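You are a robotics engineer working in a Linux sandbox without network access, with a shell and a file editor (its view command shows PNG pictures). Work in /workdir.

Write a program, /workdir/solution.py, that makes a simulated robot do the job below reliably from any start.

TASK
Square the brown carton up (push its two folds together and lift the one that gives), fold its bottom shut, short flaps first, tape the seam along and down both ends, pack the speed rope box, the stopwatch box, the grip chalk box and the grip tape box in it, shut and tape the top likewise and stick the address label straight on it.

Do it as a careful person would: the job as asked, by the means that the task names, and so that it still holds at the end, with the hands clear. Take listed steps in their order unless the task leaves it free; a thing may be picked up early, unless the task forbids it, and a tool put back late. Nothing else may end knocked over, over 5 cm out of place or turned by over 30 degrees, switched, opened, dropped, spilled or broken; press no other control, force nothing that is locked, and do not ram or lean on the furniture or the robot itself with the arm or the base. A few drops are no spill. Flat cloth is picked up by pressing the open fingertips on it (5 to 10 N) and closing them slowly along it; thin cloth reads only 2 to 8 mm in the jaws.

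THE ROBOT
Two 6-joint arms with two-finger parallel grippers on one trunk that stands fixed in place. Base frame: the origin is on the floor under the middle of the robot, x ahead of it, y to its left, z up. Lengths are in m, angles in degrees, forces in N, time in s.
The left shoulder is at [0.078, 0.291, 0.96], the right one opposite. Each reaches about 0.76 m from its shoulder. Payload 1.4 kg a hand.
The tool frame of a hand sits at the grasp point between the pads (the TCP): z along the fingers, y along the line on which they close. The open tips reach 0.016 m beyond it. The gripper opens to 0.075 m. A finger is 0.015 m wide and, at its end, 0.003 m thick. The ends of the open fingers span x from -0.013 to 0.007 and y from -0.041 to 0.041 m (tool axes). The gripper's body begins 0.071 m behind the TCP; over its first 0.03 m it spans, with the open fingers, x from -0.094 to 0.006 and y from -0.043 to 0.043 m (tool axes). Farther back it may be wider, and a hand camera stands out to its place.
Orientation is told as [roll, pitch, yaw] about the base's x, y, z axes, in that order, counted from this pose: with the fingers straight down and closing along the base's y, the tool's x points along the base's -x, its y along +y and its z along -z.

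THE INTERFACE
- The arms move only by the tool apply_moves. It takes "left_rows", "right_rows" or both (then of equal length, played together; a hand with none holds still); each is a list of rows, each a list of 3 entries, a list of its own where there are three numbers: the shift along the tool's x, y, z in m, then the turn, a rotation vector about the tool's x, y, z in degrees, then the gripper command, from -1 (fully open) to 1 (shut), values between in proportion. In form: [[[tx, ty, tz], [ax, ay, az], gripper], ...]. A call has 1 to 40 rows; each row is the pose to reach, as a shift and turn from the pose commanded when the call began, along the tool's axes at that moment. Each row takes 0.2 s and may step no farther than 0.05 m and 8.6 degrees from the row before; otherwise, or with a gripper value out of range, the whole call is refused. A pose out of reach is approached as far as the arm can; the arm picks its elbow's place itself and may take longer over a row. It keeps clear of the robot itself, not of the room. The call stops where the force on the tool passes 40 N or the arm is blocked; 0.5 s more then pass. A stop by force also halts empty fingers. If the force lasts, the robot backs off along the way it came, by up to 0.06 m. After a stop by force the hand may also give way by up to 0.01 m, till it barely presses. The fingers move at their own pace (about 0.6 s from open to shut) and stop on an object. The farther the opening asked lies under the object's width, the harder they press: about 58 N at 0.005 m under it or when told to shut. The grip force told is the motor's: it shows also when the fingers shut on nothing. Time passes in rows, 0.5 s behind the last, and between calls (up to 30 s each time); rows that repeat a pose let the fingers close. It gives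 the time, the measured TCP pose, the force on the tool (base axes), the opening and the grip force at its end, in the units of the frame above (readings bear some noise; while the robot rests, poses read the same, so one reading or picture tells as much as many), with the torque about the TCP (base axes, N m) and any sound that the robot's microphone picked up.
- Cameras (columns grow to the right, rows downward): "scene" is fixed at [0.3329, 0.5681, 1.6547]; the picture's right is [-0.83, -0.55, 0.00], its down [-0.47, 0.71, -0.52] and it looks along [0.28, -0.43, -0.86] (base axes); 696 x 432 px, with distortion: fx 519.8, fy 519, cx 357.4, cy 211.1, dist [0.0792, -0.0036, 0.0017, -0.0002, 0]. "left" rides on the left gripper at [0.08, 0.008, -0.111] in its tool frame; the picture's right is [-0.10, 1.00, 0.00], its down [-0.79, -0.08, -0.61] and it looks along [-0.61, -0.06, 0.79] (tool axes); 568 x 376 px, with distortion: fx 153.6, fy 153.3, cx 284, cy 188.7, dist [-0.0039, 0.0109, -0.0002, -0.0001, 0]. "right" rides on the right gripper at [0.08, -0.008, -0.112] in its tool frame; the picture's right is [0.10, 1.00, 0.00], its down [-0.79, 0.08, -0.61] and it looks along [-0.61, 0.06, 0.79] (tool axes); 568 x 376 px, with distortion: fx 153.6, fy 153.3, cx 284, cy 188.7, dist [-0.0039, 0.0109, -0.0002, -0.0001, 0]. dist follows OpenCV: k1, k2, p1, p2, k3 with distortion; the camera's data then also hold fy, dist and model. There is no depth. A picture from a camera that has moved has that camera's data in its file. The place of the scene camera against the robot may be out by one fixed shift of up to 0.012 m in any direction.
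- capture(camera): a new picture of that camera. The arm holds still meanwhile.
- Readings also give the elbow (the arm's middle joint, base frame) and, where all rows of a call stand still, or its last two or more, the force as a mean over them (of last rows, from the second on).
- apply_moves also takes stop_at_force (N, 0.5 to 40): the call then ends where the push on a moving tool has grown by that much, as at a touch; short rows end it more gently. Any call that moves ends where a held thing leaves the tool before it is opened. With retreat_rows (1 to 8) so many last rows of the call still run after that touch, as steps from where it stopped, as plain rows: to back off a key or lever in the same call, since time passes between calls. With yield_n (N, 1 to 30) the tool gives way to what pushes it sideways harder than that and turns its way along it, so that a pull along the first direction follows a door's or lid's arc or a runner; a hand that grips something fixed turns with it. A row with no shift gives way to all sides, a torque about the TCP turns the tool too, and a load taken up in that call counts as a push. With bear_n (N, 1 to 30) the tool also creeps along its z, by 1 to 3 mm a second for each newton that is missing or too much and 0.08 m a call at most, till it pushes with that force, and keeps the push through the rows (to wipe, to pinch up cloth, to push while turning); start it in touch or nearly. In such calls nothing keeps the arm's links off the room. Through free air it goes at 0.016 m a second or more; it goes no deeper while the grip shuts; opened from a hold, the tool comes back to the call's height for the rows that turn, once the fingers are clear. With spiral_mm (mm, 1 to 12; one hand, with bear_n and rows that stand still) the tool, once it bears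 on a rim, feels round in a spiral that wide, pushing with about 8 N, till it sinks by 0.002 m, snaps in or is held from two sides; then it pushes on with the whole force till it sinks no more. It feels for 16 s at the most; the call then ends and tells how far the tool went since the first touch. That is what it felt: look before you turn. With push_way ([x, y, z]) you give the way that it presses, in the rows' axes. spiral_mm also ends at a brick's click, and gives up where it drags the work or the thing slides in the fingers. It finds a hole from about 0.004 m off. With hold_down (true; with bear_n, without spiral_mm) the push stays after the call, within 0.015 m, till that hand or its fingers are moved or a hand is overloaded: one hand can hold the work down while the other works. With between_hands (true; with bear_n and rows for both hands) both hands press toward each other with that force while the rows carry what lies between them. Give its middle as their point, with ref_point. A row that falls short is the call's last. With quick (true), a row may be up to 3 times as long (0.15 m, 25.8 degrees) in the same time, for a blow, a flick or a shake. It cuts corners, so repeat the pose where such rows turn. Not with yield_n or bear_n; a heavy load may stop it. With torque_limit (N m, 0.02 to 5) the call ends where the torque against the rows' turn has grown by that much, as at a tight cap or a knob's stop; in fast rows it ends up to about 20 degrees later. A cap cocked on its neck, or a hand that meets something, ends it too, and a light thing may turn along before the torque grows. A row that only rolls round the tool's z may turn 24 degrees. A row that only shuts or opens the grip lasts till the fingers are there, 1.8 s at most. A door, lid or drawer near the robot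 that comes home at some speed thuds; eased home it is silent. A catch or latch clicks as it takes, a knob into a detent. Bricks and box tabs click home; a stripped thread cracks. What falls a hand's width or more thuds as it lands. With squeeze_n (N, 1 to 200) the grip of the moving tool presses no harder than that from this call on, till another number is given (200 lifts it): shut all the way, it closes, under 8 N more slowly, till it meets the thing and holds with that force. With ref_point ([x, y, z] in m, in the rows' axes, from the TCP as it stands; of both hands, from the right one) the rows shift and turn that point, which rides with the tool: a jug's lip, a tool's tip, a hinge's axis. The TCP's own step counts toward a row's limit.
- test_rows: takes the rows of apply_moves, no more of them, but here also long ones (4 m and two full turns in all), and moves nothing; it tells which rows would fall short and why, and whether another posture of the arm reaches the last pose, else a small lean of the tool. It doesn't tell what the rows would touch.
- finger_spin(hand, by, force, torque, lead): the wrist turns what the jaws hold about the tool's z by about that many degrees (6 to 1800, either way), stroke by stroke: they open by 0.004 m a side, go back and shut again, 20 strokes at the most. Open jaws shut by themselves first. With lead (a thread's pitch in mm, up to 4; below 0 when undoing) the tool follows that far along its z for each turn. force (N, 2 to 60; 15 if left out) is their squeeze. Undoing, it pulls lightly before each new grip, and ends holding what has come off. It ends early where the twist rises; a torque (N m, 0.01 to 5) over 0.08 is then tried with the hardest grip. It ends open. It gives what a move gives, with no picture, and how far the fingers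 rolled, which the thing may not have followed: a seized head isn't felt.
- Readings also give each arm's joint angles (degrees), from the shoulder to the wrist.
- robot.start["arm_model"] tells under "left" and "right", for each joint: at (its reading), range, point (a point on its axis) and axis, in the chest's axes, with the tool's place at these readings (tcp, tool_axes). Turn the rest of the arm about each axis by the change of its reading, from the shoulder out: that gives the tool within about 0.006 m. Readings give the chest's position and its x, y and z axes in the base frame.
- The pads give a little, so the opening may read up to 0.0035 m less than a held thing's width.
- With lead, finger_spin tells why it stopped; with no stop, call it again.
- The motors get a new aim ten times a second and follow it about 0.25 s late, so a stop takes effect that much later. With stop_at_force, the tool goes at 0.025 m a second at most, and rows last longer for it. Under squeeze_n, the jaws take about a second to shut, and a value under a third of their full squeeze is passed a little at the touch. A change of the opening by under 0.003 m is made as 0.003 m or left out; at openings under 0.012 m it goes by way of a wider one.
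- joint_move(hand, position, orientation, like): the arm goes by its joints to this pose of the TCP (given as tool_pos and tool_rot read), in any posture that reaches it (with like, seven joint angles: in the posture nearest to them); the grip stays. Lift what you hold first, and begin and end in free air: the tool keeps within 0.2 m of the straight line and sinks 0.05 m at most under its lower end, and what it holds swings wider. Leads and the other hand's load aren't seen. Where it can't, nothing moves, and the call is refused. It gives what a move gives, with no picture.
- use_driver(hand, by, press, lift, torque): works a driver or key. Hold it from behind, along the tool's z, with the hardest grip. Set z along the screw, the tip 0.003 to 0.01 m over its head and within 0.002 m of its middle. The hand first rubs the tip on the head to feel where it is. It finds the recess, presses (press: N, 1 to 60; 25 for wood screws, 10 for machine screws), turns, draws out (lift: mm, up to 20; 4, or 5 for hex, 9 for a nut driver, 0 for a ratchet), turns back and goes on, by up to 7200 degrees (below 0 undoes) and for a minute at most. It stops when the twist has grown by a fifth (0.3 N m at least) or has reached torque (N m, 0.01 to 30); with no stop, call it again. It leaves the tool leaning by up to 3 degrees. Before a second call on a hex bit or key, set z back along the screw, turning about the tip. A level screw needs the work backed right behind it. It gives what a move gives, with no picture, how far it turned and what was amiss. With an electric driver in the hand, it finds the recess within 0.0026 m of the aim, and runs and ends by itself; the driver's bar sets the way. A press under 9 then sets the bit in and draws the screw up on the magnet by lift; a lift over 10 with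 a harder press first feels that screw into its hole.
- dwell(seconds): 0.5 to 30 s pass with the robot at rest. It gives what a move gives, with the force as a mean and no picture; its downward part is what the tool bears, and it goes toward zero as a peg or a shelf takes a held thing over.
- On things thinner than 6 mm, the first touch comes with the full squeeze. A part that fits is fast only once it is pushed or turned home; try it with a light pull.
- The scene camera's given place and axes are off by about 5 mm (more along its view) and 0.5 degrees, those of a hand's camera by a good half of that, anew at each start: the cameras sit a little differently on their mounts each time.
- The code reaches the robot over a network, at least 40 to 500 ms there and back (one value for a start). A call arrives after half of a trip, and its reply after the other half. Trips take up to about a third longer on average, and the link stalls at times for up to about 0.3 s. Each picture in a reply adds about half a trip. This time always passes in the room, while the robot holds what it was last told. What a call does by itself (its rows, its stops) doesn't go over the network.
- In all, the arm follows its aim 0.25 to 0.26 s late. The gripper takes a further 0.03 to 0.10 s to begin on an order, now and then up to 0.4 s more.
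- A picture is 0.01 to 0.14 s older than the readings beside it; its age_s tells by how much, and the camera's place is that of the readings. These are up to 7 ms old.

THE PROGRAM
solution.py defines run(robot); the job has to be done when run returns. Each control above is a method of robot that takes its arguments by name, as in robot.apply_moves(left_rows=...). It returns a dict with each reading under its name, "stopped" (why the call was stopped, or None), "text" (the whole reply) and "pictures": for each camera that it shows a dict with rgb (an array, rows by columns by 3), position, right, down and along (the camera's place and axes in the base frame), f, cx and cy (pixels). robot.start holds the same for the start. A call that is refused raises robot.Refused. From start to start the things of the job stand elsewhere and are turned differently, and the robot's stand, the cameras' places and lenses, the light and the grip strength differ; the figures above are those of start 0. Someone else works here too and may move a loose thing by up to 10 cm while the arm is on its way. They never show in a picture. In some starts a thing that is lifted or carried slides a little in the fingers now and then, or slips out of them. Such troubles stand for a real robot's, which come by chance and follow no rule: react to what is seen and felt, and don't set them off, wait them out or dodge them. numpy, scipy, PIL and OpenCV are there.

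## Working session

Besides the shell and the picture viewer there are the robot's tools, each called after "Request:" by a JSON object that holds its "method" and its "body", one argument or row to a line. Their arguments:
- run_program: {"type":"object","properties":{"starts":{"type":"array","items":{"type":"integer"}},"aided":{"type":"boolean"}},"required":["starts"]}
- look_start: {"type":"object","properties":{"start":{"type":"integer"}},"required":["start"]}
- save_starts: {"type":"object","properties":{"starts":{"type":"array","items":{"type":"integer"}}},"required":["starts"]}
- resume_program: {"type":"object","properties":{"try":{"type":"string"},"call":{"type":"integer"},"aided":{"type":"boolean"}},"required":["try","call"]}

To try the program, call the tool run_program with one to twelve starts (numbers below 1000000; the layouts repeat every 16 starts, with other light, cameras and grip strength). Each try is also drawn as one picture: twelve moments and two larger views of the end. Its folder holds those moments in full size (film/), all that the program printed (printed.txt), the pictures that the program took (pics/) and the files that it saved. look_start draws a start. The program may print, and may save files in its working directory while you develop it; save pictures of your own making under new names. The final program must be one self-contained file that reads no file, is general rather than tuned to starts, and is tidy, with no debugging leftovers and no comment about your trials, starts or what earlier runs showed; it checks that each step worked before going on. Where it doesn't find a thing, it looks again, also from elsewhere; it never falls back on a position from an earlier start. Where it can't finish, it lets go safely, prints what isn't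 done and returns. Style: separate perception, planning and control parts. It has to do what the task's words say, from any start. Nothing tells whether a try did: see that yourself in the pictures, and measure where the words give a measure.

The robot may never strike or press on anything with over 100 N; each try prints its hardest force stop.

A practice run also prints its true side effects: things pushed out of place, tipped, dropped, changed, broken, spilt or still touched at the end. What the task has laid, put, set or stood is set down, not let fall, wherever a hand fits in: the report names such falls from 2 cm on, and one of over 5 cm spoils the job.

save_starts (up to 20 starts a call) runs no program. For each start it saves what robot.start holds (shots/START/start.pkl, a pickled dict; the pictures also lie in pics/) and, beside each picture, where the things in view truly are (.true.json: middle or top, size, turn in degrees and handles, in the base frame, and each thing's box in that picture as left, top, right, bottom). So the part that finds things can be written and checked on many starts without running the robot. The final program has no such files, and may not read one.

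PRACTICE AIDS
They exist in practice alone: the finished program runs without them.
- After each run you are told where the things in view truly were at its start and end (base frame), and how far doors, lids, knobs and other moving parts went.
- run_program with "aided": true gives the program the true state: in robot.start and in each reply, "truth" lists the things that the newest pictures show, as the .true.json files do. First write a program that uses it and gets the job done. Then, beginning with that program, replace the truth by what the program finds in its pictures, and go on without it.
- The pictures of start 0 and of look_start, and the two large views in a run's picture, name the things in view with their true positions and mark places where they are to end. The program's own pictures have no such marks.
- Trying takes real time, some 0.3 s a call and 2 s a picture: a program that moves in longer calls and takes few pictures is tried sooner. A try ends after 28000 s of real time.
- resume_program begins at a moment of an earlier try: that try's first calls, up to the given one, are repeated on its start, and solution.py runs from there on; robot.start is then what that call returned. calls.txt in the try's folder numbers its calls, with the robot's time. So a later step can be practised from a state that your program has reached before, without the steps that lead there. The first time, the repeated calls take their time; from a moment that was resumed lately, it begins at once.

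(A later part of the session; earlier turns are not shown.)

```bash
cd /workdir/dev; ./m.sh 799 806 111_start45; ./m.sh 811 816 111_start45; cat src/20_gestures.py
```

```text
800 take_by:101 l [-2 -4 6] F[0 -1 0] w.4 | [.452,-.081,.772] y151 t90 btf=90 ftf=90 ltf=90 rtf=90
801 take_by:101 r [-1 -1 -3] F[2 1 -3] | [.452,-.081,.772] y151 t90 btf=90 ftf=90 ltf=90 lw=89 rtf=90
802 take_by:102 l [0 3 0] F[-1 1 1] w.4 r [0 1 -2] F[3 1 -3] | [.452,-.081,.772] y151 t90 btf=90 ftf=90 ltf=90 rtf=90
803 take_by:103 l [0 -1 7] F[-5 -7 2] w.3 r [5 4 1] F[9 10 -5] | [.452,-.084,.772] y151 t90 btf=90 ftf=90 ltf=90 rtf=90
806 bring:33 r [0 0 0] F[0 0 0] | [.452,-.084,.772] y151 t90 btf=90 ftf=90 ltf=90 rtf=90
812 take_by:101 l [2 -4 6] F[1 -1 0] w.4 | [.452,-.084,.772] y151 t90 btf=90 ftf=90 ltf=90 rtf=90
813 take_by:101 r [-1 1 0] F[-1 0 1] | [.452,-.084,.772] y151 t90 btf=90 ftf=90 ltf=90 rtf=90
814 take_by:102 l [0 1 1] F[0 0 0] w.4 r [0 2 0] F[3 1 -3] | [.452,-.084,.772] y151 t90 btf=90 ftf=90 ltf=90 rtf=90
815 take_by:103 l [0 -2 7] F[-5 -8 1] w.3 r [4 5 3] F[8 9 -3] | [.451,-.084,.772] y151 t90 btf=90 ftf=90 ltf=90 rtf=90


# =====================================================================================
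# Planning: how the hands stand to the things
# =====================================================================================

class Way:
    """A waypoint: the tool's pose, the jaws' opening, and the force to exert at a point given in the tool's frame.

    What is left out stays as it was. A loose pose may lean as far as it takes to be within reach."""

    def __init__(self, pose=None, jaws=None, push=None, at=TIP, loose=False):
        self.pose, self.jaws, self.push, self.at, self.loose = pose, jaws, push, at, loose

    def __add__(self, shift):
        """The same waypoint somewhere else, in free air."""
        return Way(self.pose + shift, self.jaws, FREE, loose=True)

    def pushing(self, force):
        return Way(self.pose, self.jaws, force, self.at, self.loose)

    def pose_for(self, arm):
        return arm.eased(self.pose) if self.loose else self.pose


def shifted(moment, shift):
    """A moment gives the waypoints of one hand or both by name."""
    return {hand: way + shift for hand, way in moment.items()}


def at_tip(point, R):
    return Pose(point - R @ TIP, R)


def pinch(carton, wall, toward, angle=0.0, offset=0.04, lean=45.0):
    """The jaws across a flap, with the hand leaning along its edge to the side that `toward` points to."""
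    flap = carton.hinge(wall) @ Pose(FREE, rx(-angle))
    s = np.sign(flap.R[:, 0] @ toward)
    return flap @ Pose((s * offset, 0, 0.055), axes((-s * sind(lean), 0, -cosd(lean)), s * X))


def side_pinch(carton, hand, wall, angle=0.0):
    """A long flap held by the hand from its own side."""
    return pinch(carton, wall, SIDE[hand] * carton.pose.R[:, 0], angle)


def end_pinch(carton, wall, angle):
    """A long flap held at its near end, so that the hand can turn it shut."""
    return pinch(carton, wall, -carton.pose.R[:, 0], angle, 0.083, 68)


def off_the_end(carton, pose):
    """The shift that takes the fingertips at this pose out beyond the near end of the long flaps."""
    return -(carton.pose.local(pose.at(TIP))[0] + 0.11) * carton.pose.R[:, 0]


def towing_pinch(carton, side=-1):
    return pinch(carton, 2, side * carton.pose.R[:, 1], 0, 0, 20)


def packing_pinch(carton):
    """The left hand holds the near short flap, against the shove."""
    return pinch(carton, 2, carton.pose.R[:, 1], 0, 0.055, 55)


TOWING_HOLDS = [("right", towing_pinch), ("right", functools.partial(towing_pinch, side=1)), ("left", packing_pinch)]


class FlapPush:
    """A closed fingertip that shuts a flap (sign 1) or spreads it (-1).

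    attitude(angle) is its rotation in the carton's frame, spot(angle) its place along the hinge and out from it."""

    def __init__(self, carton, wall, sign, attitude, spot=lambda angle: (0, 0.053)):
        self.carton, self.hinge, self.sign, self.attitude, self.spot = carton, carton.hinge(wall), sign, attitude, spot

    def normal(self, angle):
        return self.sign * self.hinge.R @ vec(0, cosd(angle), -sind(angle))

    def stand_off(self, angle, R):
        normal = self.normal(angle)
        return (0.001 + abs(normal @ R) @ (0.0075, 0.003, 0)) * normal

    def way(self, angle, moment=0.0, gap=0.0, beyond=0.0):
        R, normal, (along, radius) = self.carton.pose.R @ self.attitude(angle), self.normal(angle), self.spot(angle)
        point = self.hinge.at(along, (radius + beyond) * sind(angle), (radius + beyond) * cosd(angle))
        return Way(at_tip(point - self.stand_off(angle, R) - gap * normal, R), SHUT, moment / radius * normal, loose=True)

    def angle(self, pose, about):
        """The flap's angle that follows from the hand's pose."""
        _, inward, up = self.hinge.local(pose.at(TIP) + self.stand_off(about, pose.R))
        return atand(inward, up)


def short_flap_spot(angle, aside=0.0):
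    return -aside, np.interp(angle, (20, 110), (0.062, 0.05))


def short_flap_push(carton, hand, aside=0.0):
    inward = -SIDE[hand] * X

    def attitude(angle):
        lean = np.interp(angle, (0, 90, 130, 150), (52, 45, 33, 20))
        return axes(sind(lean) * inward - cosd(lean) * Z, -Z - inward)

    return FlapPush(carton, 1 - SIDE[hand], 1, attitude, functools.partial(short_flap_spot, aside=aside))


def top_short_flap_pushes(carton):
    def from_the_side(angle):
        return ry(10) @ from_rpy(0, np.interp(angle, (0, 90, 128), (-36, -22, -15)), 90)

    return {"left": short_flap_push(carton, "left"), "right": FlapPush(carton, 0, 1, from_the_side, short_flap_spot)}


def long_flap_pushes(carton):
    def scooping(angle):
        dip = np.interp(angle, (-70, 0), (38, 50))
        return axes((-0.2, cosd(dip), -sind(dip)), -Z)

    return {"left": FlapPush(carton, 1, 1, lambda angle: axes((0.707, -0.55, -0.707), -Z), lambda angle: (0.022, 0.054)),
            "right": FlapPush(carton, 3, 1, scooping, lambda angle: (0.022, 0.054))}


def covering_push(carton):
    """The right fingertip on the long flap that the left hand has turned."""
    return FlapPush(carton, 1, 1, lambda angle: rz(90) @ from_rpy(0, -25, 0), lambda angle: (-0.015, 0.056))


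def spreading_pushes(carton):
    return {hand: FlapPush(carton, 2 + SIDE[hand], -1,
                           lambda angle, s=SIDE[hand]: from_rpy(s * np.interp(-angle, (0, 60, 90, 125), (6, 0, 0, 15)), -15, 0))
            for hand in HANDS}


def flaps_pushed(pushes, *arguments, **settings):
    return {hand: push.way(*arguments, **settings) for hand, push in pushes.items()}


def presser(carton):
    """The open fingertips on both short flaps."""
    return Way(carton.pose @ at_tip(vec(0, -0.018, 0.046), rz(90) @ from_rpy(0, -25, 0)), WIDE)


def astride(carton, angle, aside=False, force=0.0):
    """The open fingertips on both long flaps, near the end at which the tape is cut; set aside, they follow the left flap and push it."""
    span = 2 * (0.076 - 0.052 * sind(angle) + 0.002 * cosd(angle))
    point = vec(-0.06, aside * max(0, span - WIDE) / 2, 0.053 + 0.052 * cosd(angle))
    pose = at_tip(point, axes((sind(40), 0, -cosd(40)), -Z))
    return Way(carton.pose @ pose, min(span, WIDE), -force * carton.pose.R @ vec(0, cosd(angle), sind(angle)),
               pose.local(point + aside * min(span, WIDE) / 2 * Y))


def holding_down(carton):
    """The force of the hand astride the seam, a little along its fingers to spare the wrist."""
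    return carton.pose.R @ vec(2.7, 0, -16)


def steadying(carton):
    """A closed fingertip beside the tape, clear of the gun's way."""
    return Way(carton.pose @ at_tip(vec(-0.04, 0.052, 0.05), axes((0.433, -0.75, -0.5), -Z) @ rz(270)), SHUT, -12 * Z)


def by_the_sides(carton, point, pitch, force=0.0, gap=0.0, roll=40):
    """Both closed fingertips on the long walls, on the line across the carton through this point."""
    R = rz(carton.heading)
    return {hand: Way(at_tip(point - s * (0.08 + gap) * R[:, 1], R @ from_rpy(roll * s, pitch, 0)), SHUT, s * force * R[:, 1])
            for hand, s in SIDE.items()}


def fingertip_on(hand, point, push=FREE):
    return Way(at_tip(point, from_rpy(30 * SIDE[hand], -15, 0)), SHUT, push, loose=True)


class Squaring:
    """The left fingertip stops the left fold on the mat; the right hand pushes the other fold toward it and up.

    The flat carton gives only to a push at the height of its hinge, which is where the edge of one finger stands while the other
    rests on the mat. Once it is a little open, the fold is taken between the open fingertips."""

    FLAT = 2.0

    def __init__(self, carton):
        self.floor = Pose((*carton.hinge(3).at(0, 0, -carton.HINGE[3])[:2], MAT), rz(carton.pose.yaw))
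        self.facing, self.along = self.floor.R @ rz(90), self.floor.R[:, 0]
        self.flat = carton.shear < 15
        self.start = self.FLAT if self.flat else carton.shear

    def stop(self, gap=0.0, push=FREE):
        return Way(at_tip(self.floor.at(-0.104 - gap, 0, 0), self.facing @ from_rpy(-43, 0, 0)), SHUT, push, loose=True)

    def diagonal(self, shear):
        return self.floor.R @ unit(vec(0.2 + 0.15 * cosd(shear), 0, 0.15 * sind(shear)))

    def fold(self, shear, push=FREE, gap=0.0):
        if self.flat:
            jaws, roll, on_wall, at = 0.008, 40, vec(0.15 + gap, 0, 0), TIP + 0.007 * Y
        else:
            jaws, roll, at = 0.03, np.interp(shear, (90, 135), (36, 24)), TIP - 0.015 * Y
            on_wall = vec(0.137 + gap, 0, -np.interp(shear, (20, 50), (0.009, 0.004)) - gap * sind(shear))
        R = self.facing @ from_rpy(roll, -10 * (not self.flat), 0)
        return Way(Pose(self.floor.at(vec(0.1, 0, 0.0037) + ry(-shear) @ on_wall) - R @ at, R), jaws, push, at, loose=True)

    def raising(self, shear, force=4.0):
        """It takes a great force to break the flat carton open, and little afterward."""
        force = np.interp(shear, (17, 26, 40, 80), (force, min(force, 12), 8, 4)) if self.flat else min(4, 1.5 + (shear - self.start) / 12)
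        return {"left": self.stop(0, 0.85 * force * (self.diagonal(shear) @ self.along) * self.along - 8 * Z),
                "right": self.fold(shear, -force * self.diagonal(shear) - np.interp(shear, (self.FLAT, 6), (4, 0)) * Z)}

    def overbending(self, shear):
        """Pressed from above, the tube stays in place by itself."""
        return self.fold(shear, -1.2 * self.along - 5 * Z)

    def around(self, pressed=False):
        """Both hands a little way off the folds."""
        return {"left": self.stop(0.007, -8 * Z * pressed), "right": self.fold(self.start, -3 * Z * (pressed and self.flat), 0.012)}


class Erecting:
    """The right hand wedges the upper flap of the lying tube in its jaws, carries the tube tilted and stands it up over its far edge."""

    EDGE, DEPTH, SLOPE = vec(0, -0.077, -0.123), 0.031, 45
    STAGES = ((12, 0.1, 0), (22, 0.3, 0), (33, 0.7, 0.005), (33, 1, 0.005), (38, 1, 0), (50, 1, 0), (65, 1, 0), (80, 1, 0), (89, 1, 0))

    def __init__(self, lying, standing):
        self.lying = lying
        self.feet = [Pose((*pose.at(self.EDGE)[:2], MAT), rz(pose.yaw)) for pose in (lying.pose, standing.pose)]

    def tilted(self, tilt, share, lift):
        foot = self.feet[0].blend(self.feet[1], share)
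        R = foot.R @ rx(90 - tilt)
        return self.lying.but(pose=Pose(foot.p + lift * Z - R @ self.EDGE, R))

    def wedging(self, carton, tilt, opening=None):
        """The hand, no flatter than it can be, with the flap's edge on its lower finger."""
        angle = max(0, self.SLOPE - tilt)
        opening = opening or self.DEPTH * sind(angle) / cosd(angle)
        edge = carton.hinge(1) @ Pose(carton.FLAP * Z)
        return edge @ Pose(FREE, rx(angle)) @ (edge.inverse() @ side_pinch(carton, "right", 1) - opening / 2 * Y)

    def approach(self):
        out = self.lying.pose.R[:, 2]
        return [Way(self.wedging(self.lying, 0, opening) + far * out, opening) for opening, far in ((0.06, 0.04), (0.06, -0.002), (0.038, -0.004))]

    def ways(self):
        return [Way(self.wedging(self.tilted(*stage), stage[0]), SHUT, -np.interp(stage[0], (33, 50), (0, 2)) * Z) for stage in self.STAGES]


class Tumble:
    """A quarter turn of the carton away from the robot, held between the fingertips at its centre of mass."""

    CENTRE = vec(0, 0, -0.012)

    def __init__(self, carton, place):
        self.carton = carton
        self.start, self.place = [Pose(there.pose.at(self.CENTRE), rz(there.heading)) for there in (carton, place)]

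    def turned(self, angle, lift=0.0):
        base = self.start.blend(self.place, min(1, angle / 40))
        R = base.R @ ry(angle) @ self.start.R.T @ self.carton.pose.R
        height = -((self.carton.pose.local(self.carton.corners()) - self.CENTRE) @ R[2]).min()
        return self.carton.but(pose=Pose(vec(*base.p[:2], MAT + height + lift) - R @ self.CENTRE, R))

    def hold(self, angle, lift=0.0, force=9.0, gap=0.0):
        carton = self.turned(angle, lift)
        return by_the_sides(carton, carton.pose.at(self.CENTRE), min(angle, 85) - 70, force, gap)


class Taping:
    """The gun's way down the far end wall, along the seam and down the near one: rows of the roller's place along the
    seam and above the top, the gun's tilt, and the force along the seam and upward."""

    APPROACH = [(-0.14, 0.03, 70, 0, 0), (-0.135, -0.032, 85, 0, 0)]
    FIRST_WALL = [(-0.115, -0.032, 85, 5, 0), (-0.115, -0.005, 85, 5, 0), (-0.115, 0, 85, 1, 0), (-0.112, 0.024, 82, 0, 0)]
    FIRST_HALF = [(-0.09, 0.022, 80, 0, 0), (-0.09, 0.012, 80, 0, -5), (-0.04, 0.012, 80, 1, -5), (0, 0.012, 80, 1, -5)]
    SECOND_HALF = [(0.05, 0.012, 60, 1, -5), (0.09, 0.012, 45, 1, -5), (0.097, 0.012, 42, 0, -1), (0.125, 0.02, 38, 0, 0)]
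    LAST_WALL = [(0.125, -0.008, 36, 0, 0), (0.124, -0.022, 34, 0, 0), (0.115, -0.022, 34, -3.5, 0), (0.115, -0.043, 34, -3.5, 0)]
    CUT = [(0.115, -0.043, 42, -3, 0), (0.115, -0.043, 48, -3, 0), (0.117, -0.043, 55, -3, 0), (0.12, -0.043, 62, -3, 0)]

    def __init__(self, carton, grasp):
        self.top, self.grasp = carton.pose @ Pose(0.05 * Z, rz(180)), grasp

    def way(self, x, z, tilt, along, up):
        R = self.top.R @ np.column_stack([(-cosd(tilt), 0, -sind(tilt)), (-sind(tilt), 0, cosd(tilt)), Y])
        gun = Pose(self.top.at(x, 0, z) - R @ Gun.ROLLER, R)
        return Way(gun @ self.grasp, SHUT, self.top.R @ vec(along, 0, up), self.grasp.local(Gun.ROLLER))

    @staticmethod
    def leaving(tilt):
        return [(0.14, -0.043, tilt, 0, 0), (0.15, 0.03, 62, 0, 0)]

    def moments(self, rows, holder):
        """The gun's waypoints while the left hand holds the carton down against its pull."""
        return [{"right": self.way(*row), "left": holder.pushing(holder.push - 0.5 * row[3] * self.top.R[:, 0])} for row in rows]


# Where the tool stands in the frame of what it holds.
GUN_CARRYING_GRASP = Pose((-0.058, -0.0177, -0.005), from_rpy(0, -30, 0))
GUN_TAPING_GRASP = Pose((-0.062, -0.0177, -0.005), from_rpy(0, 20, 180))


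def box_grasp(box, offset, depth, lean):
    return at_tip(vec(offset, 0, box.size[2] / 2 - depth), from_rpy(0, lean, 0))


def box_holds(box):
    """Grasps with what they cost and the opening that they need, cheapest first. Skewed ones reach farther."""
    holds = []
    for lean, roll, twist, flip in itertools.product((0, -15, 15, 25, 35, 45, 50), (0, -10, 10, -20, 20), (0, -10, 10, -20, 20), (0, 180)):
        width = box.size[1] / cosd(twist) / cosd(roll)
        opening = width + (0.015 + 0.02 * sind(abs(lean))) * abs(sind(twist)) + 0.012
        height = max(box.size[2] - 0.02, 0.003 + opening / 2 * abs(sind(roll)) + 0.0075 * sind(abs(lean)))
        if opening <= WIDE and height + width / 2 * abs(sind(roll)) <= box.size[2] - 0.006:
            grasp = at_tip(vec(0, 0, height - box.size[2] / 2), rz(twist + flip) @ rx(roll) @ from_rpy(0, -lean, 0))
            holds.append((abs(lean) / 120 + (abs(roll) + abs(twist)) / 50, grasp, min(WIDE, opening + 0.01)))
    return sorted(holds, key=lambda hold: hold[0])


def box_drags(arm, box):
    """The side of a closed fingertip on a box's top, from all sides and with what each way costs."""
    outward = atand(*(box.pose.p - arm.base.p)[1::-1])
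    for lean, turn, spin in itertools.product((30, 38, 44, 50), range(-120, 121, 20), (90, -90)):
        out = rz(outward + turn) @ X
        R = rotation(lean * np.cross(out, Z)) @ from_rpy(0, 0, outward + turn + spin)
        yield lean / 60, box.pose.inverse() @ at_tip(box.pose.at(0, 0, box.size[2] / 2 + 0.002) - 0.008 * out * (not box.on_the_mat()), R)


def label_grasp(incline):
    return at_tip(vec(-0.03, 0, 0), axes((cosd(incline), 0, -sind(incline)), -Y))


class Packing:
    """The rope lies along the carton's left wall; the other boxes stand crosswise beside it, the lowest one last and in the middle.

    What is packed is given by name, in the carton's frame."""

    ORDER = ROPE, CHALK, TAPE, WATCH = "speed rope box", "grip chalk box", "grip tape box", "stopwatch box"
    PLACES = dict(zip(ORDER, ((-0.012, 0.008, 0), (0.037, -0.023, -90), (-0.037, -0.031, -90), (0, -0.033, -90))))
    FLOOR, TIPS = Carton.FLOOR, -0.011

    def __init__(self, carton, packed=None):
        self.frame, self.packed = carton.pose, packed or {}
        self.level = max([0.036] + [box.corners()[:, 2].max() - self.FLOOR for box in self.packed.values()])

    @classmethod
    def grasp(cls, box):
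        """Off the box's middle, so that the hand passes between the spread flaps."""
        return box_grasp(box, -0.045, 0.014, 8) if box.name == cls.ROPE else box_grasp(box, cls.PLACES[box.name][1] - cls.TIPS, 0.012, -9)

    def room_beside_rope(self):
        return self.packed[self.ROPE].corners()[:, 1].min() + (Carton.WIDTH - Carton.BOARD) / 2

    def gap(self):
        """The middle and the width of the room between the two outer boxes."""
        if self.TAPE not in self.packed:
            return 0.0, 0.0
        near, far = self.packed[self.TAPE].corners()[:, 0].max(), self.packed[self.CHALK].corners()[:, 0].min()
        return np.clip((near + far) / 2, -0.02, 0.02), far - near

    def place(self, box, height=0.0, share=1.0, aside=0.0):
        x, y, yaw = self.PLACES[box.name]
        x += self.gap()[0] * (box.name == self.WATCH)
        return self.frame @ Pose((share * x, y + aside, self.FLOOR + box.size[2] / 2 + height), rz(yaw))

    def descent(self, box, grasp):
        """Waypoints from above the flaps to the floor; the last but one is just above the other boxes."""
        aside = 0.017 * (box.name != self.ROPE)
        stages = ((0.18, 0.5, aside), (0.1, 0.7, aside), (self.level + 0.014, 1, aside), (self.level + 0.01, 1, 0), (0.005, 1, 0))
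        return [Way(self.place(box, *stage) @ grasp, SHUT, loose=True) for stage in stages]

    def crosswise(self, y, z, lean=-9.0, jaws=None, x=0.0):
        return Way(self.frame @ at_tip(vec(x, y, self.FLOOR + z), from_rpy(0, lean, -90)), jaws, loose=True)

    def way_out(self, x=0.0):
        """The last waypoint gives the camera a view of all that is inside."""
        return [self.crosswise(self.TIPS, height, x=x) for height in (self.level + 0.03, 0.19)]

    def shove(self):
        """The open fingers' backs push the rope to the wall."""
        rows = ((-0.015, 0.19, -9), (-0.02, 0.08, -9), (-0.03, 0.029, -13), (0, 0.028, -6), (0.036, 0.027, 2), (0, 0.03, -4))
        return [self.crosswise(*row, WIDE, 0.012) for row in rows]

    def parting(self):
        """The shut fingertips above the gap between the outer boxes, and in it."""
        return [self.crosswise(-0.022, height, -12, SHUT, self.gap()[0]) for height in (self.level + 0.014, 0.023)]


def label_place(carton):
    """On the near long flap, with its long side along the seam."""
    return carton.pose @ Pose((0, -0.038, 0.05))


def label_shown(carton):
    """Over its place, with its face toward the left hand."""
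    return label_place(carton) @ Pose(0.09 * Z, ry(30) @ rx(-45))


def label_press(place, x=0.025, y=0.0):
    return Way(at_tip(place.at(x, y, 0), axes((0, -sind(50), -cosd(50)), -Z)), SHUT, FREE, loose=True)
```

```bash
cd /workdir/dev; cat hooks.py; sed -n 1,140p src/25_planning.py
```

```text
"""tracing, checkpoints and truth for real runs. solution.py: from hooks import *; def run(robot): full(robot)"""
import sys,zlib,inspect,traceback; sys.path.insert(0,'/workdir/dev')
from dk import *
from sv import gauge
from scipy.optimize import least_squares
class S: n=0; TR={}; G=Pose(FREE); top=False; depth=0; w=None; aid=False; log=None; looks=0; verbose=False
def say(*a):
    if S.log is None: S.log=open('trace.txt','a')
    print(*a,file=S.log,flush=True)
def note(o):
    for t in o.get('truth',[]): S.TR[t['name'].replace('brown carton','C')]=dict(t,n=S.n)
_call=Hands.call
def call(s,control,**k):
    try: o=_call(s,control,**k)
    except s.robot.Refused as e: S.n+=1; say('   !! REFUSED',S.n,control,e); raise
    S.n+=1; note(o)
    extra=[l for l in o["text"].split("\n") if l and not l.startswith(('left_','right_','chest','clock','taken','stops so far')) and 'joints allow' not in l]
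    if extra or o.get('stopped'): say('   !!',S.n,control,o.get('stopped'),str(extra)[:300])
    if control=='apply_moves':
        f=sys._getframe(1)
        while f and not f.f_code.co_filename.endswith('40_skills.py'): f=f.f_back
        who=f'{f.f_code.co_name}:{f.f_lineno}' if f else '?'
        with open('moves.txt','a') as g:
            print(S.n,f"{s.reading['clock']:.0f}s",who,*[f"{h[0]} lag{np.round(s.lag(h)*1e3).astype(int)} F{np.round(s.exerted(h)).astype(int)} w{s.opening(h)*1e3:.1f}" for h in HANDS if h+'_rows' in k],brief(),file=g)
    return o
Hands.call=call
def fresh(): return {k:t for k,t in S.TR.items() if t['n']==S.n}
def true_gun_in_hand(w):
    t=fresh().get('red tape gun'); c=w and w.cargo.get('right')
    if not t or not c or c.name!='tape gun': return None
    tool=w.hands.pose('right'); P=tool@c.thing.pose; a,b=P.local(S.G.at(t['centre'])),P.local(S.G.at(t['handles'][0])); d=a-b
    return c.thing.but(pose=c.thing.pose@Pose((a[0]+0.002,0,a[2]-0.002),ry(-atand(d[2],d[0]))))
def gun_text():
    g=true_gun_in_hand(S.w)
    if not g: return ''
    d=GUN_TAPING_GRASP@g.pose if abs(g.pose.R[1,1]-GUN_TAPING_GRASP.R[1,1])<1 else GUN_CARRYING_GRASP@g.pose
    return f" gun{np.round((d.at(GUN_TAPING_GRASP.p)-GUN_TAPING_GRASP.p)*1e3).astype(int)} r{rotvec(d.R)[1]:.0f} t{fresh()['red tape gun']['tilt']} "
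def brief():
    T=fresh(); c=T.get('C')
    l=T.get('address label'); l=f"label{l['centre']} y{l['yaw']} t{l['tilt']} " if l and S.top and S.w and ('address label' in S.w.things or 'label' in str(inspect.stack(0)[4:9])) else ''
    return '| '+l+gun_text()+(f"{c['centre']} y{c['yaw']:.0f} t{c['tilt']} " if c else '')+' '.join(f"{''.join(w[0] for w in k.split()[1:])}={t['now']:.0f}" for k,t in sorted(T.items()) if 'now' in t and (('top' in k)==S.top or k=='C left wall'))
WALL={'right':0,'back':1,'left':2,'front':3}
def true_carton(est,T,G,top):
    if top: est=Carton(est.pose@Pose(FREE,ry(180)),180-est.shear)
    fl=[(WALL[k.split()[1]],1 if 'bottom' in k else -1,t) for k,t in T.items() if k.startswith('C ') and k.endswith('flap')]
    if len(fl)<2: return None
    sh=[t['now'] if 'back' not in k else 180-t['now'] for k,t in T.items() if k.startswith('C ') and k.endswith('wall')]
    shear=max(3.4,np.mean(sh)) if sh else est.shear
    def res(x,R0):
        c=Carton(Pose(est.pose.p+x[:3],rotation(x[3:]*500)@R0),shear); r=[]
        for w,e,t in fl:
            h=c.hinge(w); r+=[*(h.at(Z*c.HINGE[w]*(e-1))-G.at(t['pivot'])),*(0.05*(-e*h.R[:,0]-G.R@t['axis']))]
        return r
    best=min(((least_squares(res,np.zeros(6),args=(R0,)),R0) for R0 in (est.pose.R,rx(90)@est.pose.R,ry(90)@est.pose.R)),key=lambda a:a[0].cost); x,R0=best[0].x,best[1]
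    up=[np.nan]*4; lo=[np.nan]*4
    for w,e,t in fl: (up if e>0 else lo)[w]=t['now']
    c=Carton(Pose(est.pose.p+x[:3],rotation(x[3:]*500)@R0),shear,up,lo)
    if top: m=lambda a:[a[2],a[1],a[0],a[3]]; c=Carton(c.pose@Pose(FREE,ry(180)),180-shear,m(lo),m(up))
    return c.but(res=np.sqrt(2*best[0].cost/len(fl)))
def true_thing(name,est,T,G,top):
    if name=='carton': return true_carton(est,T,G,top)
    t=T.get({'tape gun':'red tape gun','label feeder':'address label'}.get(name,name))
    if t is None: return None
    P=G@Pose(t['centre'],rz(t['yaw']))
    if name=='label feeder': P=P@Pose(FREE,rz(90))@Pose((0.044,0,-0.0385))
    if name=='address label': P=P@Pose(FREE,rz(90))
    if name in Box.KINDS or name=='address label':
        if abs(wrap(P.yaw-est.pose.yaw))>90: P=P@Pose(FREE,rz(180))
    if name in Box.KINDS:
        size=Box.KINDS[name][1]; est=est.but(size=size[[0,2,1]] if 60<t['tilt']<120 else size)
    return est.but(pose=P,tilt=t['tilt'])
def tell(t):
    s=f"({t.pose.p[0]:.3f},{t.pose.p[1]:.3f},{t.pose.p[2]:.3f}) y{t.pose.yaw:.0f}"
    if isinstance(t,Carton): s+=f" zz{t.pose.R[2,2]:.1f} sh{t.shear:.0f} up["+' '.join(f'{a:.0f}' for a in t.upper)+']'
    return s
def compare(f,t):
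    if t is None: return 'no truth'
    d=(f.pose.p-t.pose.p)*1e3; r=rotvec(f.pose.R@t.pose.R.T); s=f"ERR {d[0]:.0f},{d[1]:.0f},{d[2]:.0f} y{r[2]:.1f} t{np.hypot(*r[:2]):.0f}"
    if isinstance(f,Carton): s+=f" sh{f.shear-t.shear:.0f} up["+' '.join(f'{a-b:.0f}' for a,b in zip(f.upper,t.upper))+']'
    elif t.tilt: s+=f' TILT {t.tilt}'
    if isinstance(f,Box) and f.size[1]!=t.size[1]: s+=' WRONGFORM'
    return s
def dump(kind,*a):
    os.makedirs('looks',exist_ok=True)
    def strip(o):
        if isinstance(o,View): o=copy.copy(o); o.cache={}
        return [strip(x) for x in o] if type(o) is list else o
    open(f'looks/{S.n:04}_{kind}.pkl','wb').write(zlib.compress(pickle.dumps(([strip(x) for x in a],fresh_all(),S.G,S.top)),1))
def fresh_all(): return {k:t for k,t in S.TR.items() if t['n']>=S.moved}
S.moved=0
_send=Hands.send
def send(s,*a):
    try: return _send(s,*a)
    finally:
        if any(s.push[h].any() for h in HANDS) or S.w and (S.w.cargo or S.w.pinching): S.moved=S.n
Hands.send=send
def load(f): return pickle.loads(zlib.decompress(open(f,'rb').read()))
_identify=Worker.identify
def identify(w,name,guesses,views,*a):
    t0=time.process_time(); f=_identify(w,name,guesses,views,*a); dump('id',name,list(guesses),views,*a)
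    T=fresh_all(); t=true_thing(name,f or guesses[0],T,S.G,S.top)
    say(' '*S.depth+f"  ~{S.n} {name} {len(views)}v",'NOT FOUND' if f is None else f"{tell(f)} sup{f.support:.2f} {compare(f,t)}",f'{time.process_time()-t0:.1f}s','' if f or not t else 'true '+tell(t))
    if S.aid and t is not None:
        g=f or guesses[0]
        if name=='carton': t=t.but(upper=tuple(b if np.isnan(a) else min(a,90) for a,b in zip(t.upper,g.upper)),lower=g.lower,pose=g.put(*t.pose.p[:2],g.pose.yaw-rotvec(g.pose.R@t.pose.R.T)[2]).pose)
        return t
    return f
Worker.identify=identify
_cargo=Worker.check_cargo
def check_cargo(w,hand,views):
    c=w.cargo[hand]; tool=w.hands.pose(hand); before=c.thing; dump('cargo',c.name,c.thing,tool,views,w.in_sight(c.name))
    try:
        g=_cargo(w,hand,views); t=S.aid and true_gun_in_hand(w)
        if t: say('      true gun vs fit',np.round(c.thing.pose.local(t.pose.p)*1e3),np.round(rotvec(c.thing.pose.R.T@t.pose.R))); c.thing=t; g=c.grasp
        return g
    finally:
        t=fresh_all().get({'tape gun':'red tape gun'}.get(c.name,c.name)); d=c.thing.pose.p-before.pose.p
        say(' '*S.depth+f"  ~{S.n} cargo {c.name} moved {np.round(d*1e3)} {np.round(rotvec(c.thing.pose.R@before.pose.R.T))} sup{getattr(c.thing,'support',0):.2f}",
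            '' if not t else f"ERR(tool) {np.round((c.thing.pose.p-tool.local(S.G.at(t['centre'])))*1e3)} tilt {t['tilt']} mine {math.degrees(math.acos(np.clip((tool@c.thing.pose).R[2,2],-1,1))):.0f}")
Worker.check_cargo=check_cargo
for _n in ('judge_tape','judge_inside'):
    def _w(f,n):
        def g(w,*a):
            dump(n,*a); r=f(w,*a); say(' '*S.depth+f'  ~{S.n} {n}','' if type(r) is dict else r); return r
        return g
    if hasattr(Worker,_n): setattr(Worker,_n,_w(getattr(Worker,_n),_n))
_inside=Worker.judge_inside
def true_contents(carton,packed,T,G,top):
    c=true_carton(carton,T,G,top); c=carton if c is None else c; out={}
    for n,b in packed.items():
        t=true_thing(n,b.but(pose=c.pose@b.pose),T,G,top); out[n]=t and t.but(pose=c.pose.inverse()@t.pose)
    return out
def judge_inside(w,carton,view,packed):
    r=_inside(w,carton,view,packed); t=true_contents(carton,packed,fresh_all(),S.G,S.top)
    for n in r: say(' '*S.depth+'     ',n,tell(r[n]),t[n] and compare(r[n],t[n]),t[n] and tell(t[n]))
    return {n:t[n].but(filled=1) if t[n] else r[n] for n in r} if S.aid else r
Worker.judge_inside=judge_inside
_stock=Worker.stock
def stock(w,views):
    dump('stock',views,w.hands.arms); _stock(w,views)
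    pickle.dump(w.lens,open('lens.pkl','wb')); W=w.things
    if 'C' in S.TR:
        o=things(S.TR); o['tape gun']=o.get('gun'); o['label feeder']=o.get('feeder'); N_=[n for n in ['carton','tape gun',*Box.KINDS] if W.get(n) and o.get(n)]
        S.G=gauge([W[n] for n in N_],[o[n] for n in N_])
        for n,f in W.items(): say('   ',n,f and tell(f),compare(f,true_thing(n,f,S.TR,S.G,False)) if f and o.get(n) else '')
Worker.stock=stock
def checkpoint(w,name):
    H=w.hands; keep=H.robot,H.reading,w.lens; H.robot=None; H.reading={k:v for k,v in H.reading.items() if k not in('pictures','truth')}; w.lens=None
    with open('states.pkl','ab') as f: pickle.dump((S.n,name,pickle.dumps((w,S.TR,S.G,S.top,S.moved))),f)
    H.robot,H.reading,w.lens=keep
def traced(f,name):
    @functools.wraps(f)
    def g(w,*a,**k):
        checkpoint(w,name); say(' '*S.depth+f"{S.n} {w.hands.reading['clock']:.0f}s {name}",*[x if isinstance(x,(str,int)) else tell(x) for x in a if isinstance(x,(str,int,Thing))]); S.depth+=1
        try: return f(w,*a,**k)
        except Failed as e: say(' '*S.depth+f'{S.n} FAILED in {name}: {e}'); raise
        finally: S.depth-=1
    return g
QUIET={'tow_upright','spring_back','holding_force','mat_front','mat_right','glide_poses','box_at','look_at_flaps','sealing_place','tumbling_place','take_by_the_sides','leave_the_sides','bring'}
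for n,f in list(sol.__dict__.items()):
    if inspect.isfunction(f) and f.__code__.co_filename.endswith('40_skills.py') and f.__code__.co_varnames[:1]==('worker',) and n not in QUIET and not n.endswith('_needs'):
        sol.__dict__[n]=globals()[n]=traced(f,n)
for n in ('recover','finish','survey'): setattr(Worker,n,traced(getattr(Worker,n),n))
sol.STEPS=tuple((a,getattr(sol,f.__name__,None) or getattr(Worker,f.__name__)) for a,f in sol.STEPS)
_turned=sol.turn_over
def _print(*a): say('   PRINT',*a)
sol.print=lambda *a:(print(*a),_print(*a))
_to=sol.turned_over
def _turned_over(c):
    if sys._getframe(1).f_code.co_name=='turn_over': S.top=True
    return _to(c)
sol.turned_over=_turned_over
def restore(run,n,name=None):
    d=sorted(glob.glob(f'/workdir/runs/{run}*'))[-1]; f=open(d+'/states.pkl','rb')
    while True:
        k,nm,b=pickle.load(f)
        if k==n and name in(None,nm): break
    w,S.TR,S.G,S.top,S.moved=pickle.loads(b); S.n=n; S.w=w; w.lens=pickle.load(open(d+'/lens.pkl','rb'))
    return w
def resume(robot,run,n,name=None):
    w=restore(run,n,name); H=w.hands; H.__dict__.setdefault('calm_at',dict.fromkeys(HANDS,0)); H.robot=robot; pickle.dump(w.lens,open('lens.pkl','wb'))
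    if 'left_tool_pos' in robot.start:
        gap=max(H.read_pose(h).gap(Pose(robot.start[h+'_tool_pos'],from_rpy(*robot.start[h+'_tool_rot'])))[0] for h in HANDS)
        assert gap<0.004,f'wrong call {gap}'
    return w
def steps(w,first=0,last=99,before=None):
    try:
        if before: before()
        for what,step in sol.STEPS[first:last]: step(w)
        print('DONE')
    except (Failed,w.hands.robot.Refused) as e: sol.print('STOPPED',e); return
    except Exception: say(traceback.format_exc()); raise
    if last>=len(sol.STEPS): w.finish()
    else: checkpoint(w,'end'); say(S.n,'end')
def begin(robot):
    note(robot.start); S.w=Worker(robot); return S.w
def full(robot,last=99): steps(begin(robot),0,last)
def unmask(views):
    """dumps up to run 103 bear a mask that was too large"""
    for v in views:
        if v.hidden.mean()<0.33: continue
        arm=Arm(v.name)
        arm.mount=S.mounts[v.name]; left=np.arange(v.hidden.shape[1])>330
        ms=[gripper_mask(v,arm,o) for o in np.linspace(0,0.075,16)]; m=min(ms,key=lambda m:(m!=v.hidden)[:330,left].sum())
        v.clear_to=np.where(m,0,np.where(v.hidden,9,v.clear_to)).astype(np.float32); v.hidden=m
S.mounts={h:a.mount for h,a in pickle.load(open('/workdir/dev/cal/sw0.pkl','rb'))[1].items()}
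_load=load
def load(f):
    d=_load(f)
    for x in d[0]:
        if type(x) is list and x and isinstance(x[0],View): unmask(x)
    return d


# =====================================================================================
# Planning: places, grasps, viewpoints and routes
# =====================================================================================

HOME, PARK, HIGH = vec(5, 10, 85, 65, 90, 0), vec(-15, 10, 85, 65, 90, 0), vec(0, 5, 70, 60, 90, 0)
LOOKOUTS = [vec(*posture) for posture in itertools.product((-15, 0, 15, 30), (-10, 12, 35), (65, 85, 105), (25, 55, 80), (60, 90, 120), (0,))]
LOOKOUTS += [vec(*posture) for posture in itertools.product((-5, 5, 15), (45,), (55,), (30, 55), (60, 90), (-80,))]
SIDE_ZONE = Block(Pose((0.5, -0.855, TABLE)), (1.0, 0.4, 0.15))
NOTHING = np.zeros((0, 4))


def clearance(balls, obstacles):
    return (obstacles.distances(balls[:, :3]) - balls[:, 3]).min(initial=1.0)


def apart(first, second):
    """The gap between two arms' balls. The robot keeps a wide berth about its upper arms."""
    radii = [balls[:, 3] + 0.04 * (np.arange(len(balls)) >= len(balls) - 5) for balls in (first, second)]
    return (np.linalg.norm(first[:, None, :3] - second[:, :3], axis=-1) - radii[0][:, None] - radii[1]).min()


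class Limb:
    """An arm as it stands, with its jaws' opening and the balls, in the tool's frame, of what it carries."""

    def __init__(self, arm, angles, jaws, cargo=NOTHING):
        self.arm, self.angles, self.jaws, self.cargo = arm, angles, jaws, cargo

    def at(self, angles):
        return Limb(self.arm, angles, self.jaws, self.cargo)

    def balls(self):
        return np.vstack([placed(self.cargo, self.arm.tool(self.angles)), arm_balls(self.arm, self.angles, self.jaws)])

    def ways_off(self):
        """Postures above this one."""
        tool = self.arm.tool(self.angles)
        shifts = (0.05 * Z, 0.12 * Z, 0.04 * Z - 0.06 * tool.R[:, 2])
        postures = [self.arm.solve(self.arm.eased(tool + shift)) for shift in shifts]
        return [posture for posture in postures if self.arm.margin(posture) > 0]


class Planner:
    """Plans among the things as they were last seen. An ease of 1 is comfortable, one of 0 only just possible."""

    def __init__(self, arms, things):
        self.arms, self.things = arms, things

    def others(self, *names):
        return [thing for name, thing in self.things.items() if thing and name not in names + ("mat",)]

    def without(self, *names):
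        return Planner(self.arms, {name: thing for name, thing in self.things.items() if name not in names})

    def obstacles(self, *without):
        return Blocks([SIDE_ZONE] + hulls(self.others(*without)))

    def table(self):
        mat = self.things.get("mat") or Mat(Pose((0.35, 0, MAT)))
        return Blocks([Block(mat.pose @ Pose((0.5 - MAT_SIZE[0] / 2, 0, -0.1)), (1, 2, 0.2))])

    def overhang(self, thing):
        """What it counts against a place that the thing stands out over the table's front or left edge, or the carton over the mat."""
        local = self.things["mat"].pose.local(thing.footing())[:, :2]
        off_table = max(-local[:, 0].min() - MAT_SIZE[0] / 2, local[:, 1].max() - 0.43)
        off_mat = (abs(local) - MAT_SIZE[:2] / 2).max()
        return max(0, off_table - 0.03) / 0.03 + np.clip(off_mat - 0.03, 0, 0.05) / 0.25 * isinstance(thing, Carton)

    def foothold(self, way):
        """The ease of a fingertip that presses on the mat: it would catch on the mat's edge."""
        tip = self.things["mat"].pose.local(way.pose.at(TIP))
        if way.push is None or way.push[2] >= 0 or tip[2] > 0.01:
            return 1.0
        return 0.4 + max(-0.012, (MAT_SIZE[:2] / 2 - abs(tip[:2])).min()) / 0.03

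    def room_for(self, shapes, moments):
        """Balls that cover these shapes, and the arms at these moments."""
        limbs = [Limb(self.arms[hand], self.arms[hand].solve(way.pose_for(self.arms[hand])), WIDE if way.jaws is None else way.jaws)
                 for moment in moments for hand, way in moment.items()]
        return np.vstack([NOTHING] + [thing_balls(shape) for shape in shapes] + [limb.balls() for limb in limbs if limb.angles is not None])

    def ease(self, name, shapes, moments, room=NOTHING, enough=-9.0):
        """The ease with which these shapes of a thing, and the hands at these moments, fit in; gives up under `enough`.

        The shapes also have to leave some room free, which is given by balls."""
        obstacles, table, fingers = self.obstacles(name), self.table(), 2 * len(FINGER_BALLS)
        worst = min([1.0, clearance(room, Blocks(hulls(shapes))) / 0.02] + [clearance(thing_balls(shape), obstacles) / 0.012 for shape in shapes])
        for moment in moments:
            bodies = []
            for hand, way in moment.items():
                arm = self.arms[hand]
                pose = arm.eased(way.pose, 8) if way.loose else way.pose
                angles = arm.solve(pose)
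                worst = min(worst, (arm.margin(angles) + 1) / 8, 1 - pose.gap(way.pose)[1] / 40)
                if worst < enough or angles is None:
                    return worst
                bodies.append(arm_balls(arm, angles, WIDE if way.jaws is None else way.jaws))
                tips, rest = bodies[-1][:fingers], bodies[-1][fingers:]
                rising = np.vstack([bodies[-1][:fingers + len(BODY_BALLS)] + (0, 0, height, 0) for height in (0.035, 0.07)])
                room = min(clearance(np.vstack([tips, rising]), obstacles), clearance(rest, obstacles) - 0.005, clearance(rest, table))
                worst = min(worst, room / 0.012, self.foothold(way))
            if len(bodies) == 2:
                elbows = min(apart(first[-9:], second) for first, second in (bodies, bodies[::-1]))
                worst = min(worst, apart(*bodies) / 0.012, (elbows - 0.005) / 0.035)
        return worst

    def merit(self, name, thing, needs, enough=-9.0):
        """How good the thing's place is for needs(thing), which gives what ease() asks for."""
        overhang = self.overhang(thing)
        return -9.0 if 1 - overhang < enough else self.ease(name, *needs(thing), enough=enough + overhang) - overhang

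    def station(self, name, wish, needs, turns=(0,), reach=0.12):
        """The thing at the best place near the wished one."""
        steps = np.arange(-reach, reach + 1e-6, 0.015)
        best, best_score = wish, -9.0
        for cost, *change in sorted((math.hypot(x, y) / 0.3 + abs(turn) / 70, x, y, turn) for x in steps for y in steps for turn in turns):
            if 1 - cost < best_score:
                break
            score = self.merit(name, wish.varied(*change), needs, best_score + cost) - cost
            if score > best_score:
                best, best_score = wish.varied(*change), score
        return best

    def glide(self, name, thing, goal):
        """Poses by which a thing slides to its goal, clear of the others."""
        obstacles, balls = self.obstacles(name), placed(thing_balls(thing), thing.pose.inverse())
        first, last = [clearance(placed(balls, pose), obstacles) for pose in (thing.pose, goal.pose)]

        def slack(path):
            poses = [a.blend(b, t) for a, b in zip([thing.pose] + path, path) for t in np.linspace(0.1, 1, 10)]
            wanted = np.interp(np.linspace(0, 1, len(poses) + 1)[1:], (0, 0.4, 0.6, 1), np.minimum(0.012, (first, 1, 1, last)) - 0.002)
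            return min(0, *(clearance(placed(balls, pose), obstacles) - least for pose, least in zip(poses, wanted)))

        path, halfway, steps = [goal.pose], (thing.pose.p + goal.pose.p) / 2, (-0.1, -0.05, -0.02, 0, 0.02, 0.05, 0.1)
        if slack(path) < 0:
            bends = sorted(itertools.product(steps[:-1], steps, (0.5, 0.1, 0.9)), key=lambda bend: math.hypot(*bend[:2]))
            path = max([path] + [[Pose(halfway + (x, y, 0), thing.pose.blend(goal.pose, t).R), goal.pose] for x, y, t in bends], key=slack)
        return path
```

```bash
cd /workdir/dev; d=../runs/111_start45; awk '$1>=802 && $1<=804' $d/moves.txt | cut -c1-400; grep -n "^ *80[2-5] " $d/calls.txt | cut -c1-300; sed -n 150,255p src/00_geometry.py
```

```text
802 1985s take_by_the_sides:102 l lag[0 3 0] F[-1  1  1] w0.4 r lag[ 0  1 -2] F[ 3  1 -3] w0.0 | [0.452, -0.081, 0.772] y151 t90 btf=90 ftf=90 ltf=90 rtf=90
803 1988s take_by_the_sides:103 l lag[ 0 -1  7] F[-5 -7  2] w0.3 r lag[5 4 1] F[ 9 10 -5] w0.0 | [0.452, -0.084, 0.772] y151 t90 btf=90 ftf=90 ltf=90 rtf=90
802:802 1985.1 s apply_moves
803:803 1988.4 s apply_moves
804:804 1989.2 s joint_move
805:805 1989.9 s joint_move
        elbow = shoulder + self.UPPER * R[:, 2]
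        R = R @ ry(angles[2])
        wrist = elbow + R @ self.FORE
        R = R @ ry(angles[3])
        cuff = wrist + self.WRIST * R[:, 2]
        R = R @ rx(s * (angles[4] - 90)) @ rz(s * angles[5])
        return np.array([shoulder, elbow, wrist, cuff]), Pose(cuff + R @ self.TOOL, R)

    def tool(self, angles):
        return self.chain(angles)[1]

    def nominal(self, readings):
        """The pose that the robot tells at these readings."""
        return self.chain(readings, self.nominal_base)[1]

    def solve(self, pose):
        """The angles of the elbow-up posture at this pose, or None if it is too far."""
        s = self.side
        w = self.base.local(pose.p - pose.R @ self.TOOL)
        turn = atand(w[1], w[0])
        M = rz(-turn) @ self.base.R.T @ pose.R
        swing, pitch = atand(-M[1, 2], math.hypot(M[0, 2], M[2, 2])), atand(M[0, 2], M[2, 2])
        N = (ry(pitch) @ rx(swing)).T @ M
        r = math.hypot(w[0], w[1]) - 0.02 - self.WRIST * sind(pitch)
        z = w[2] - self.WRIST * cosd(pitch)
        fore = math.hypot(*self.FORE)
        c = (r * r + z * z - self.UPPER ** 2 - fore ** 2) / (2 * self.UPPER * fore)
        if abs(c) > 1:
            return None
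        bend = math.degrees(math.acos(c))
        lift = atand(r, z) - atand(fore * sind(bend), self.UPPER + fore * cosd(bend))
        elbow = bend - atand(self.FORE[0], self.FORE[2])
        return vec(s * turn, lift, elbow, wrap(pitch - lift - elbow), 90 + s * swing, s * atand(N[1, 0], N[0, 0]))

    def jacobian(self, angles):
        """Motion of the tool (linear, angular) for a radian of each joint."""
        (shoulder, elbow, wrist, cuff), tool = self.chain(angles)
        pitch = self.base.R @ rz(self.side * angles[0])[:, 1]
        swing = np.cross(pitch, unit(cuff - wrist))
        points = np.array([self.base.p, shoulder, elbow, wrist, cuff, cuff])
        turns = np.array([self.side * Z, pitch, pitch, pitch, self.side * swing, self.side * tool.R[:, 2]])
        return np.hstack([np.cross(turns, tool.p - points), turns]).T

    def weight(self, angles):
        """The torques with which the motors bear the arm itself."""
        joints, tool = self.chain(angles)
        points = np.vstack([(joints[1:] + joints[:-1]) / 2, joints[3], tool.at(-0.035, 0, -0.1)])
        wrenches = vec(11.8, 8.8, 4.4, 3.4, 7.4)[:, None] * np.hstack([np.tile(Z, (5, 1)), np.cross(points - tool.p, Z)])
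        return np.r_[0, np.triu(self.jacobian(angles).T[1:] @ wrenches.T).sum(1)]

    def margin(self, angles):
        """Degrees left to the nearest joint limit, or the like to the trunk and to a straight elbow; negative if out of reach."""
        if angles is None:
            return -99.0
        readings = angles - self.offsets
        joints, tool = self.chain(readings, self.nominal_base)
        points = np.vstack([joints[2:], tool.at([(0.08, 0, -0.125), (-0.06, 0.03, -0.09), (-0.06, -0.03, -0.09)])])
        points[:, 1] = abs(points[:, 1])
        trunk = np.linalg.norm(np.maximum(points - (0.103, 0.267, 0.83), 0), axis=1) - (0.11, 0.101, 0.085, 0.115, 0.115)
        return min((readings - self.LOW).min(), (self.HIGH - readings).min(), 300 * trunk.min(), (readings[2] - 27) / 3)

    def reaches(self, pose):
        return self.margin(self.solve(pose))

    def eased(self, pose, margin=3.0):
        """The pose, leaning about the fingertips toward the shoulder as little as it takes to be within reach."""
        across, tips = unit(np.cross(pose.p - self.base.p, Z)), pose.at(TIP)
        for lean in range(0, 41, 2):
            R = rotation(lean * across) @ pose.R
            if self.reaches(Pose(tips - R @ TIP, R)) >= margin:
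                return Pose(tips - R @ TIP, R)
        return pose


class Camera:
    """The pose and the lens with which a picture was taken."""

    def __init__(self, picture):
        u, _, v = np.linalg.svd(np.column_stack([picture["right"], picture["down"], picture["along"]]))
        self.pose = Pose(picture["position"], u @ v)
        self.K = np.array([[picture["f"], 0, picture["cx"]], [0, picture.get("fy", picture["f"]), picture["cy"]], [0, 0, 1]])
        self.dist = np.array(picture.get("dist", [0] * 5), float)

    def project(self, points):
        """Pixels of these points; those far off the camera's axis come out far off the picture."""
        c = self.pose.local(points)
        ahead = c[..., 2] > 0.35 * np.linalg.norm(c, axis=-1)
        x, y = np.moveaxis(c[..., :2] / np.where(ahead, c[..., 2], 1.0)[..., None], -1, 0)
        k1, k2, p1, p2, k3 = self.dist
        r = x * x + y * y
        gain = 1 + r * (k1 + r * (k2 + r * k3))
        u = x * gain + 2 * p1 * x * y + p2 * (r + 2 * x * x)
        v = y * gain + p1 * (r + 2 * y * y) + 2 * p2 * x * y
        pixels = np.stack([u * self.K[0, 0] + self.K[0, 2], v * self.K[1, 1] + self.K[1, 2]], -1)
        return np.where(ahead[..., None], pixels, -1e4)

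    def bearings(self, pixels):
        """Unit rays of these pixels in the camera's own frame."""
        points = np.asarray(pixels, float).reshape(-1, 1, 2)
        n = cv2.undistortPointsIter(points, self.K, self.dist, None, None, (3, 40, 1e-7)).reshape(-1, 2)
        rays = np.column_stack([n, np.ones(len(n))])
        return rays / np.linalg.norm(rays, axis=1, keepdims=True)

    def on_level(self, pixels, z):
        rays = self.bearings(pixels) @ self.pose.R.T
        return self.pose.p + rays * ((z - self.pose.p[2]) / rays[:, 2])[:, None]
```

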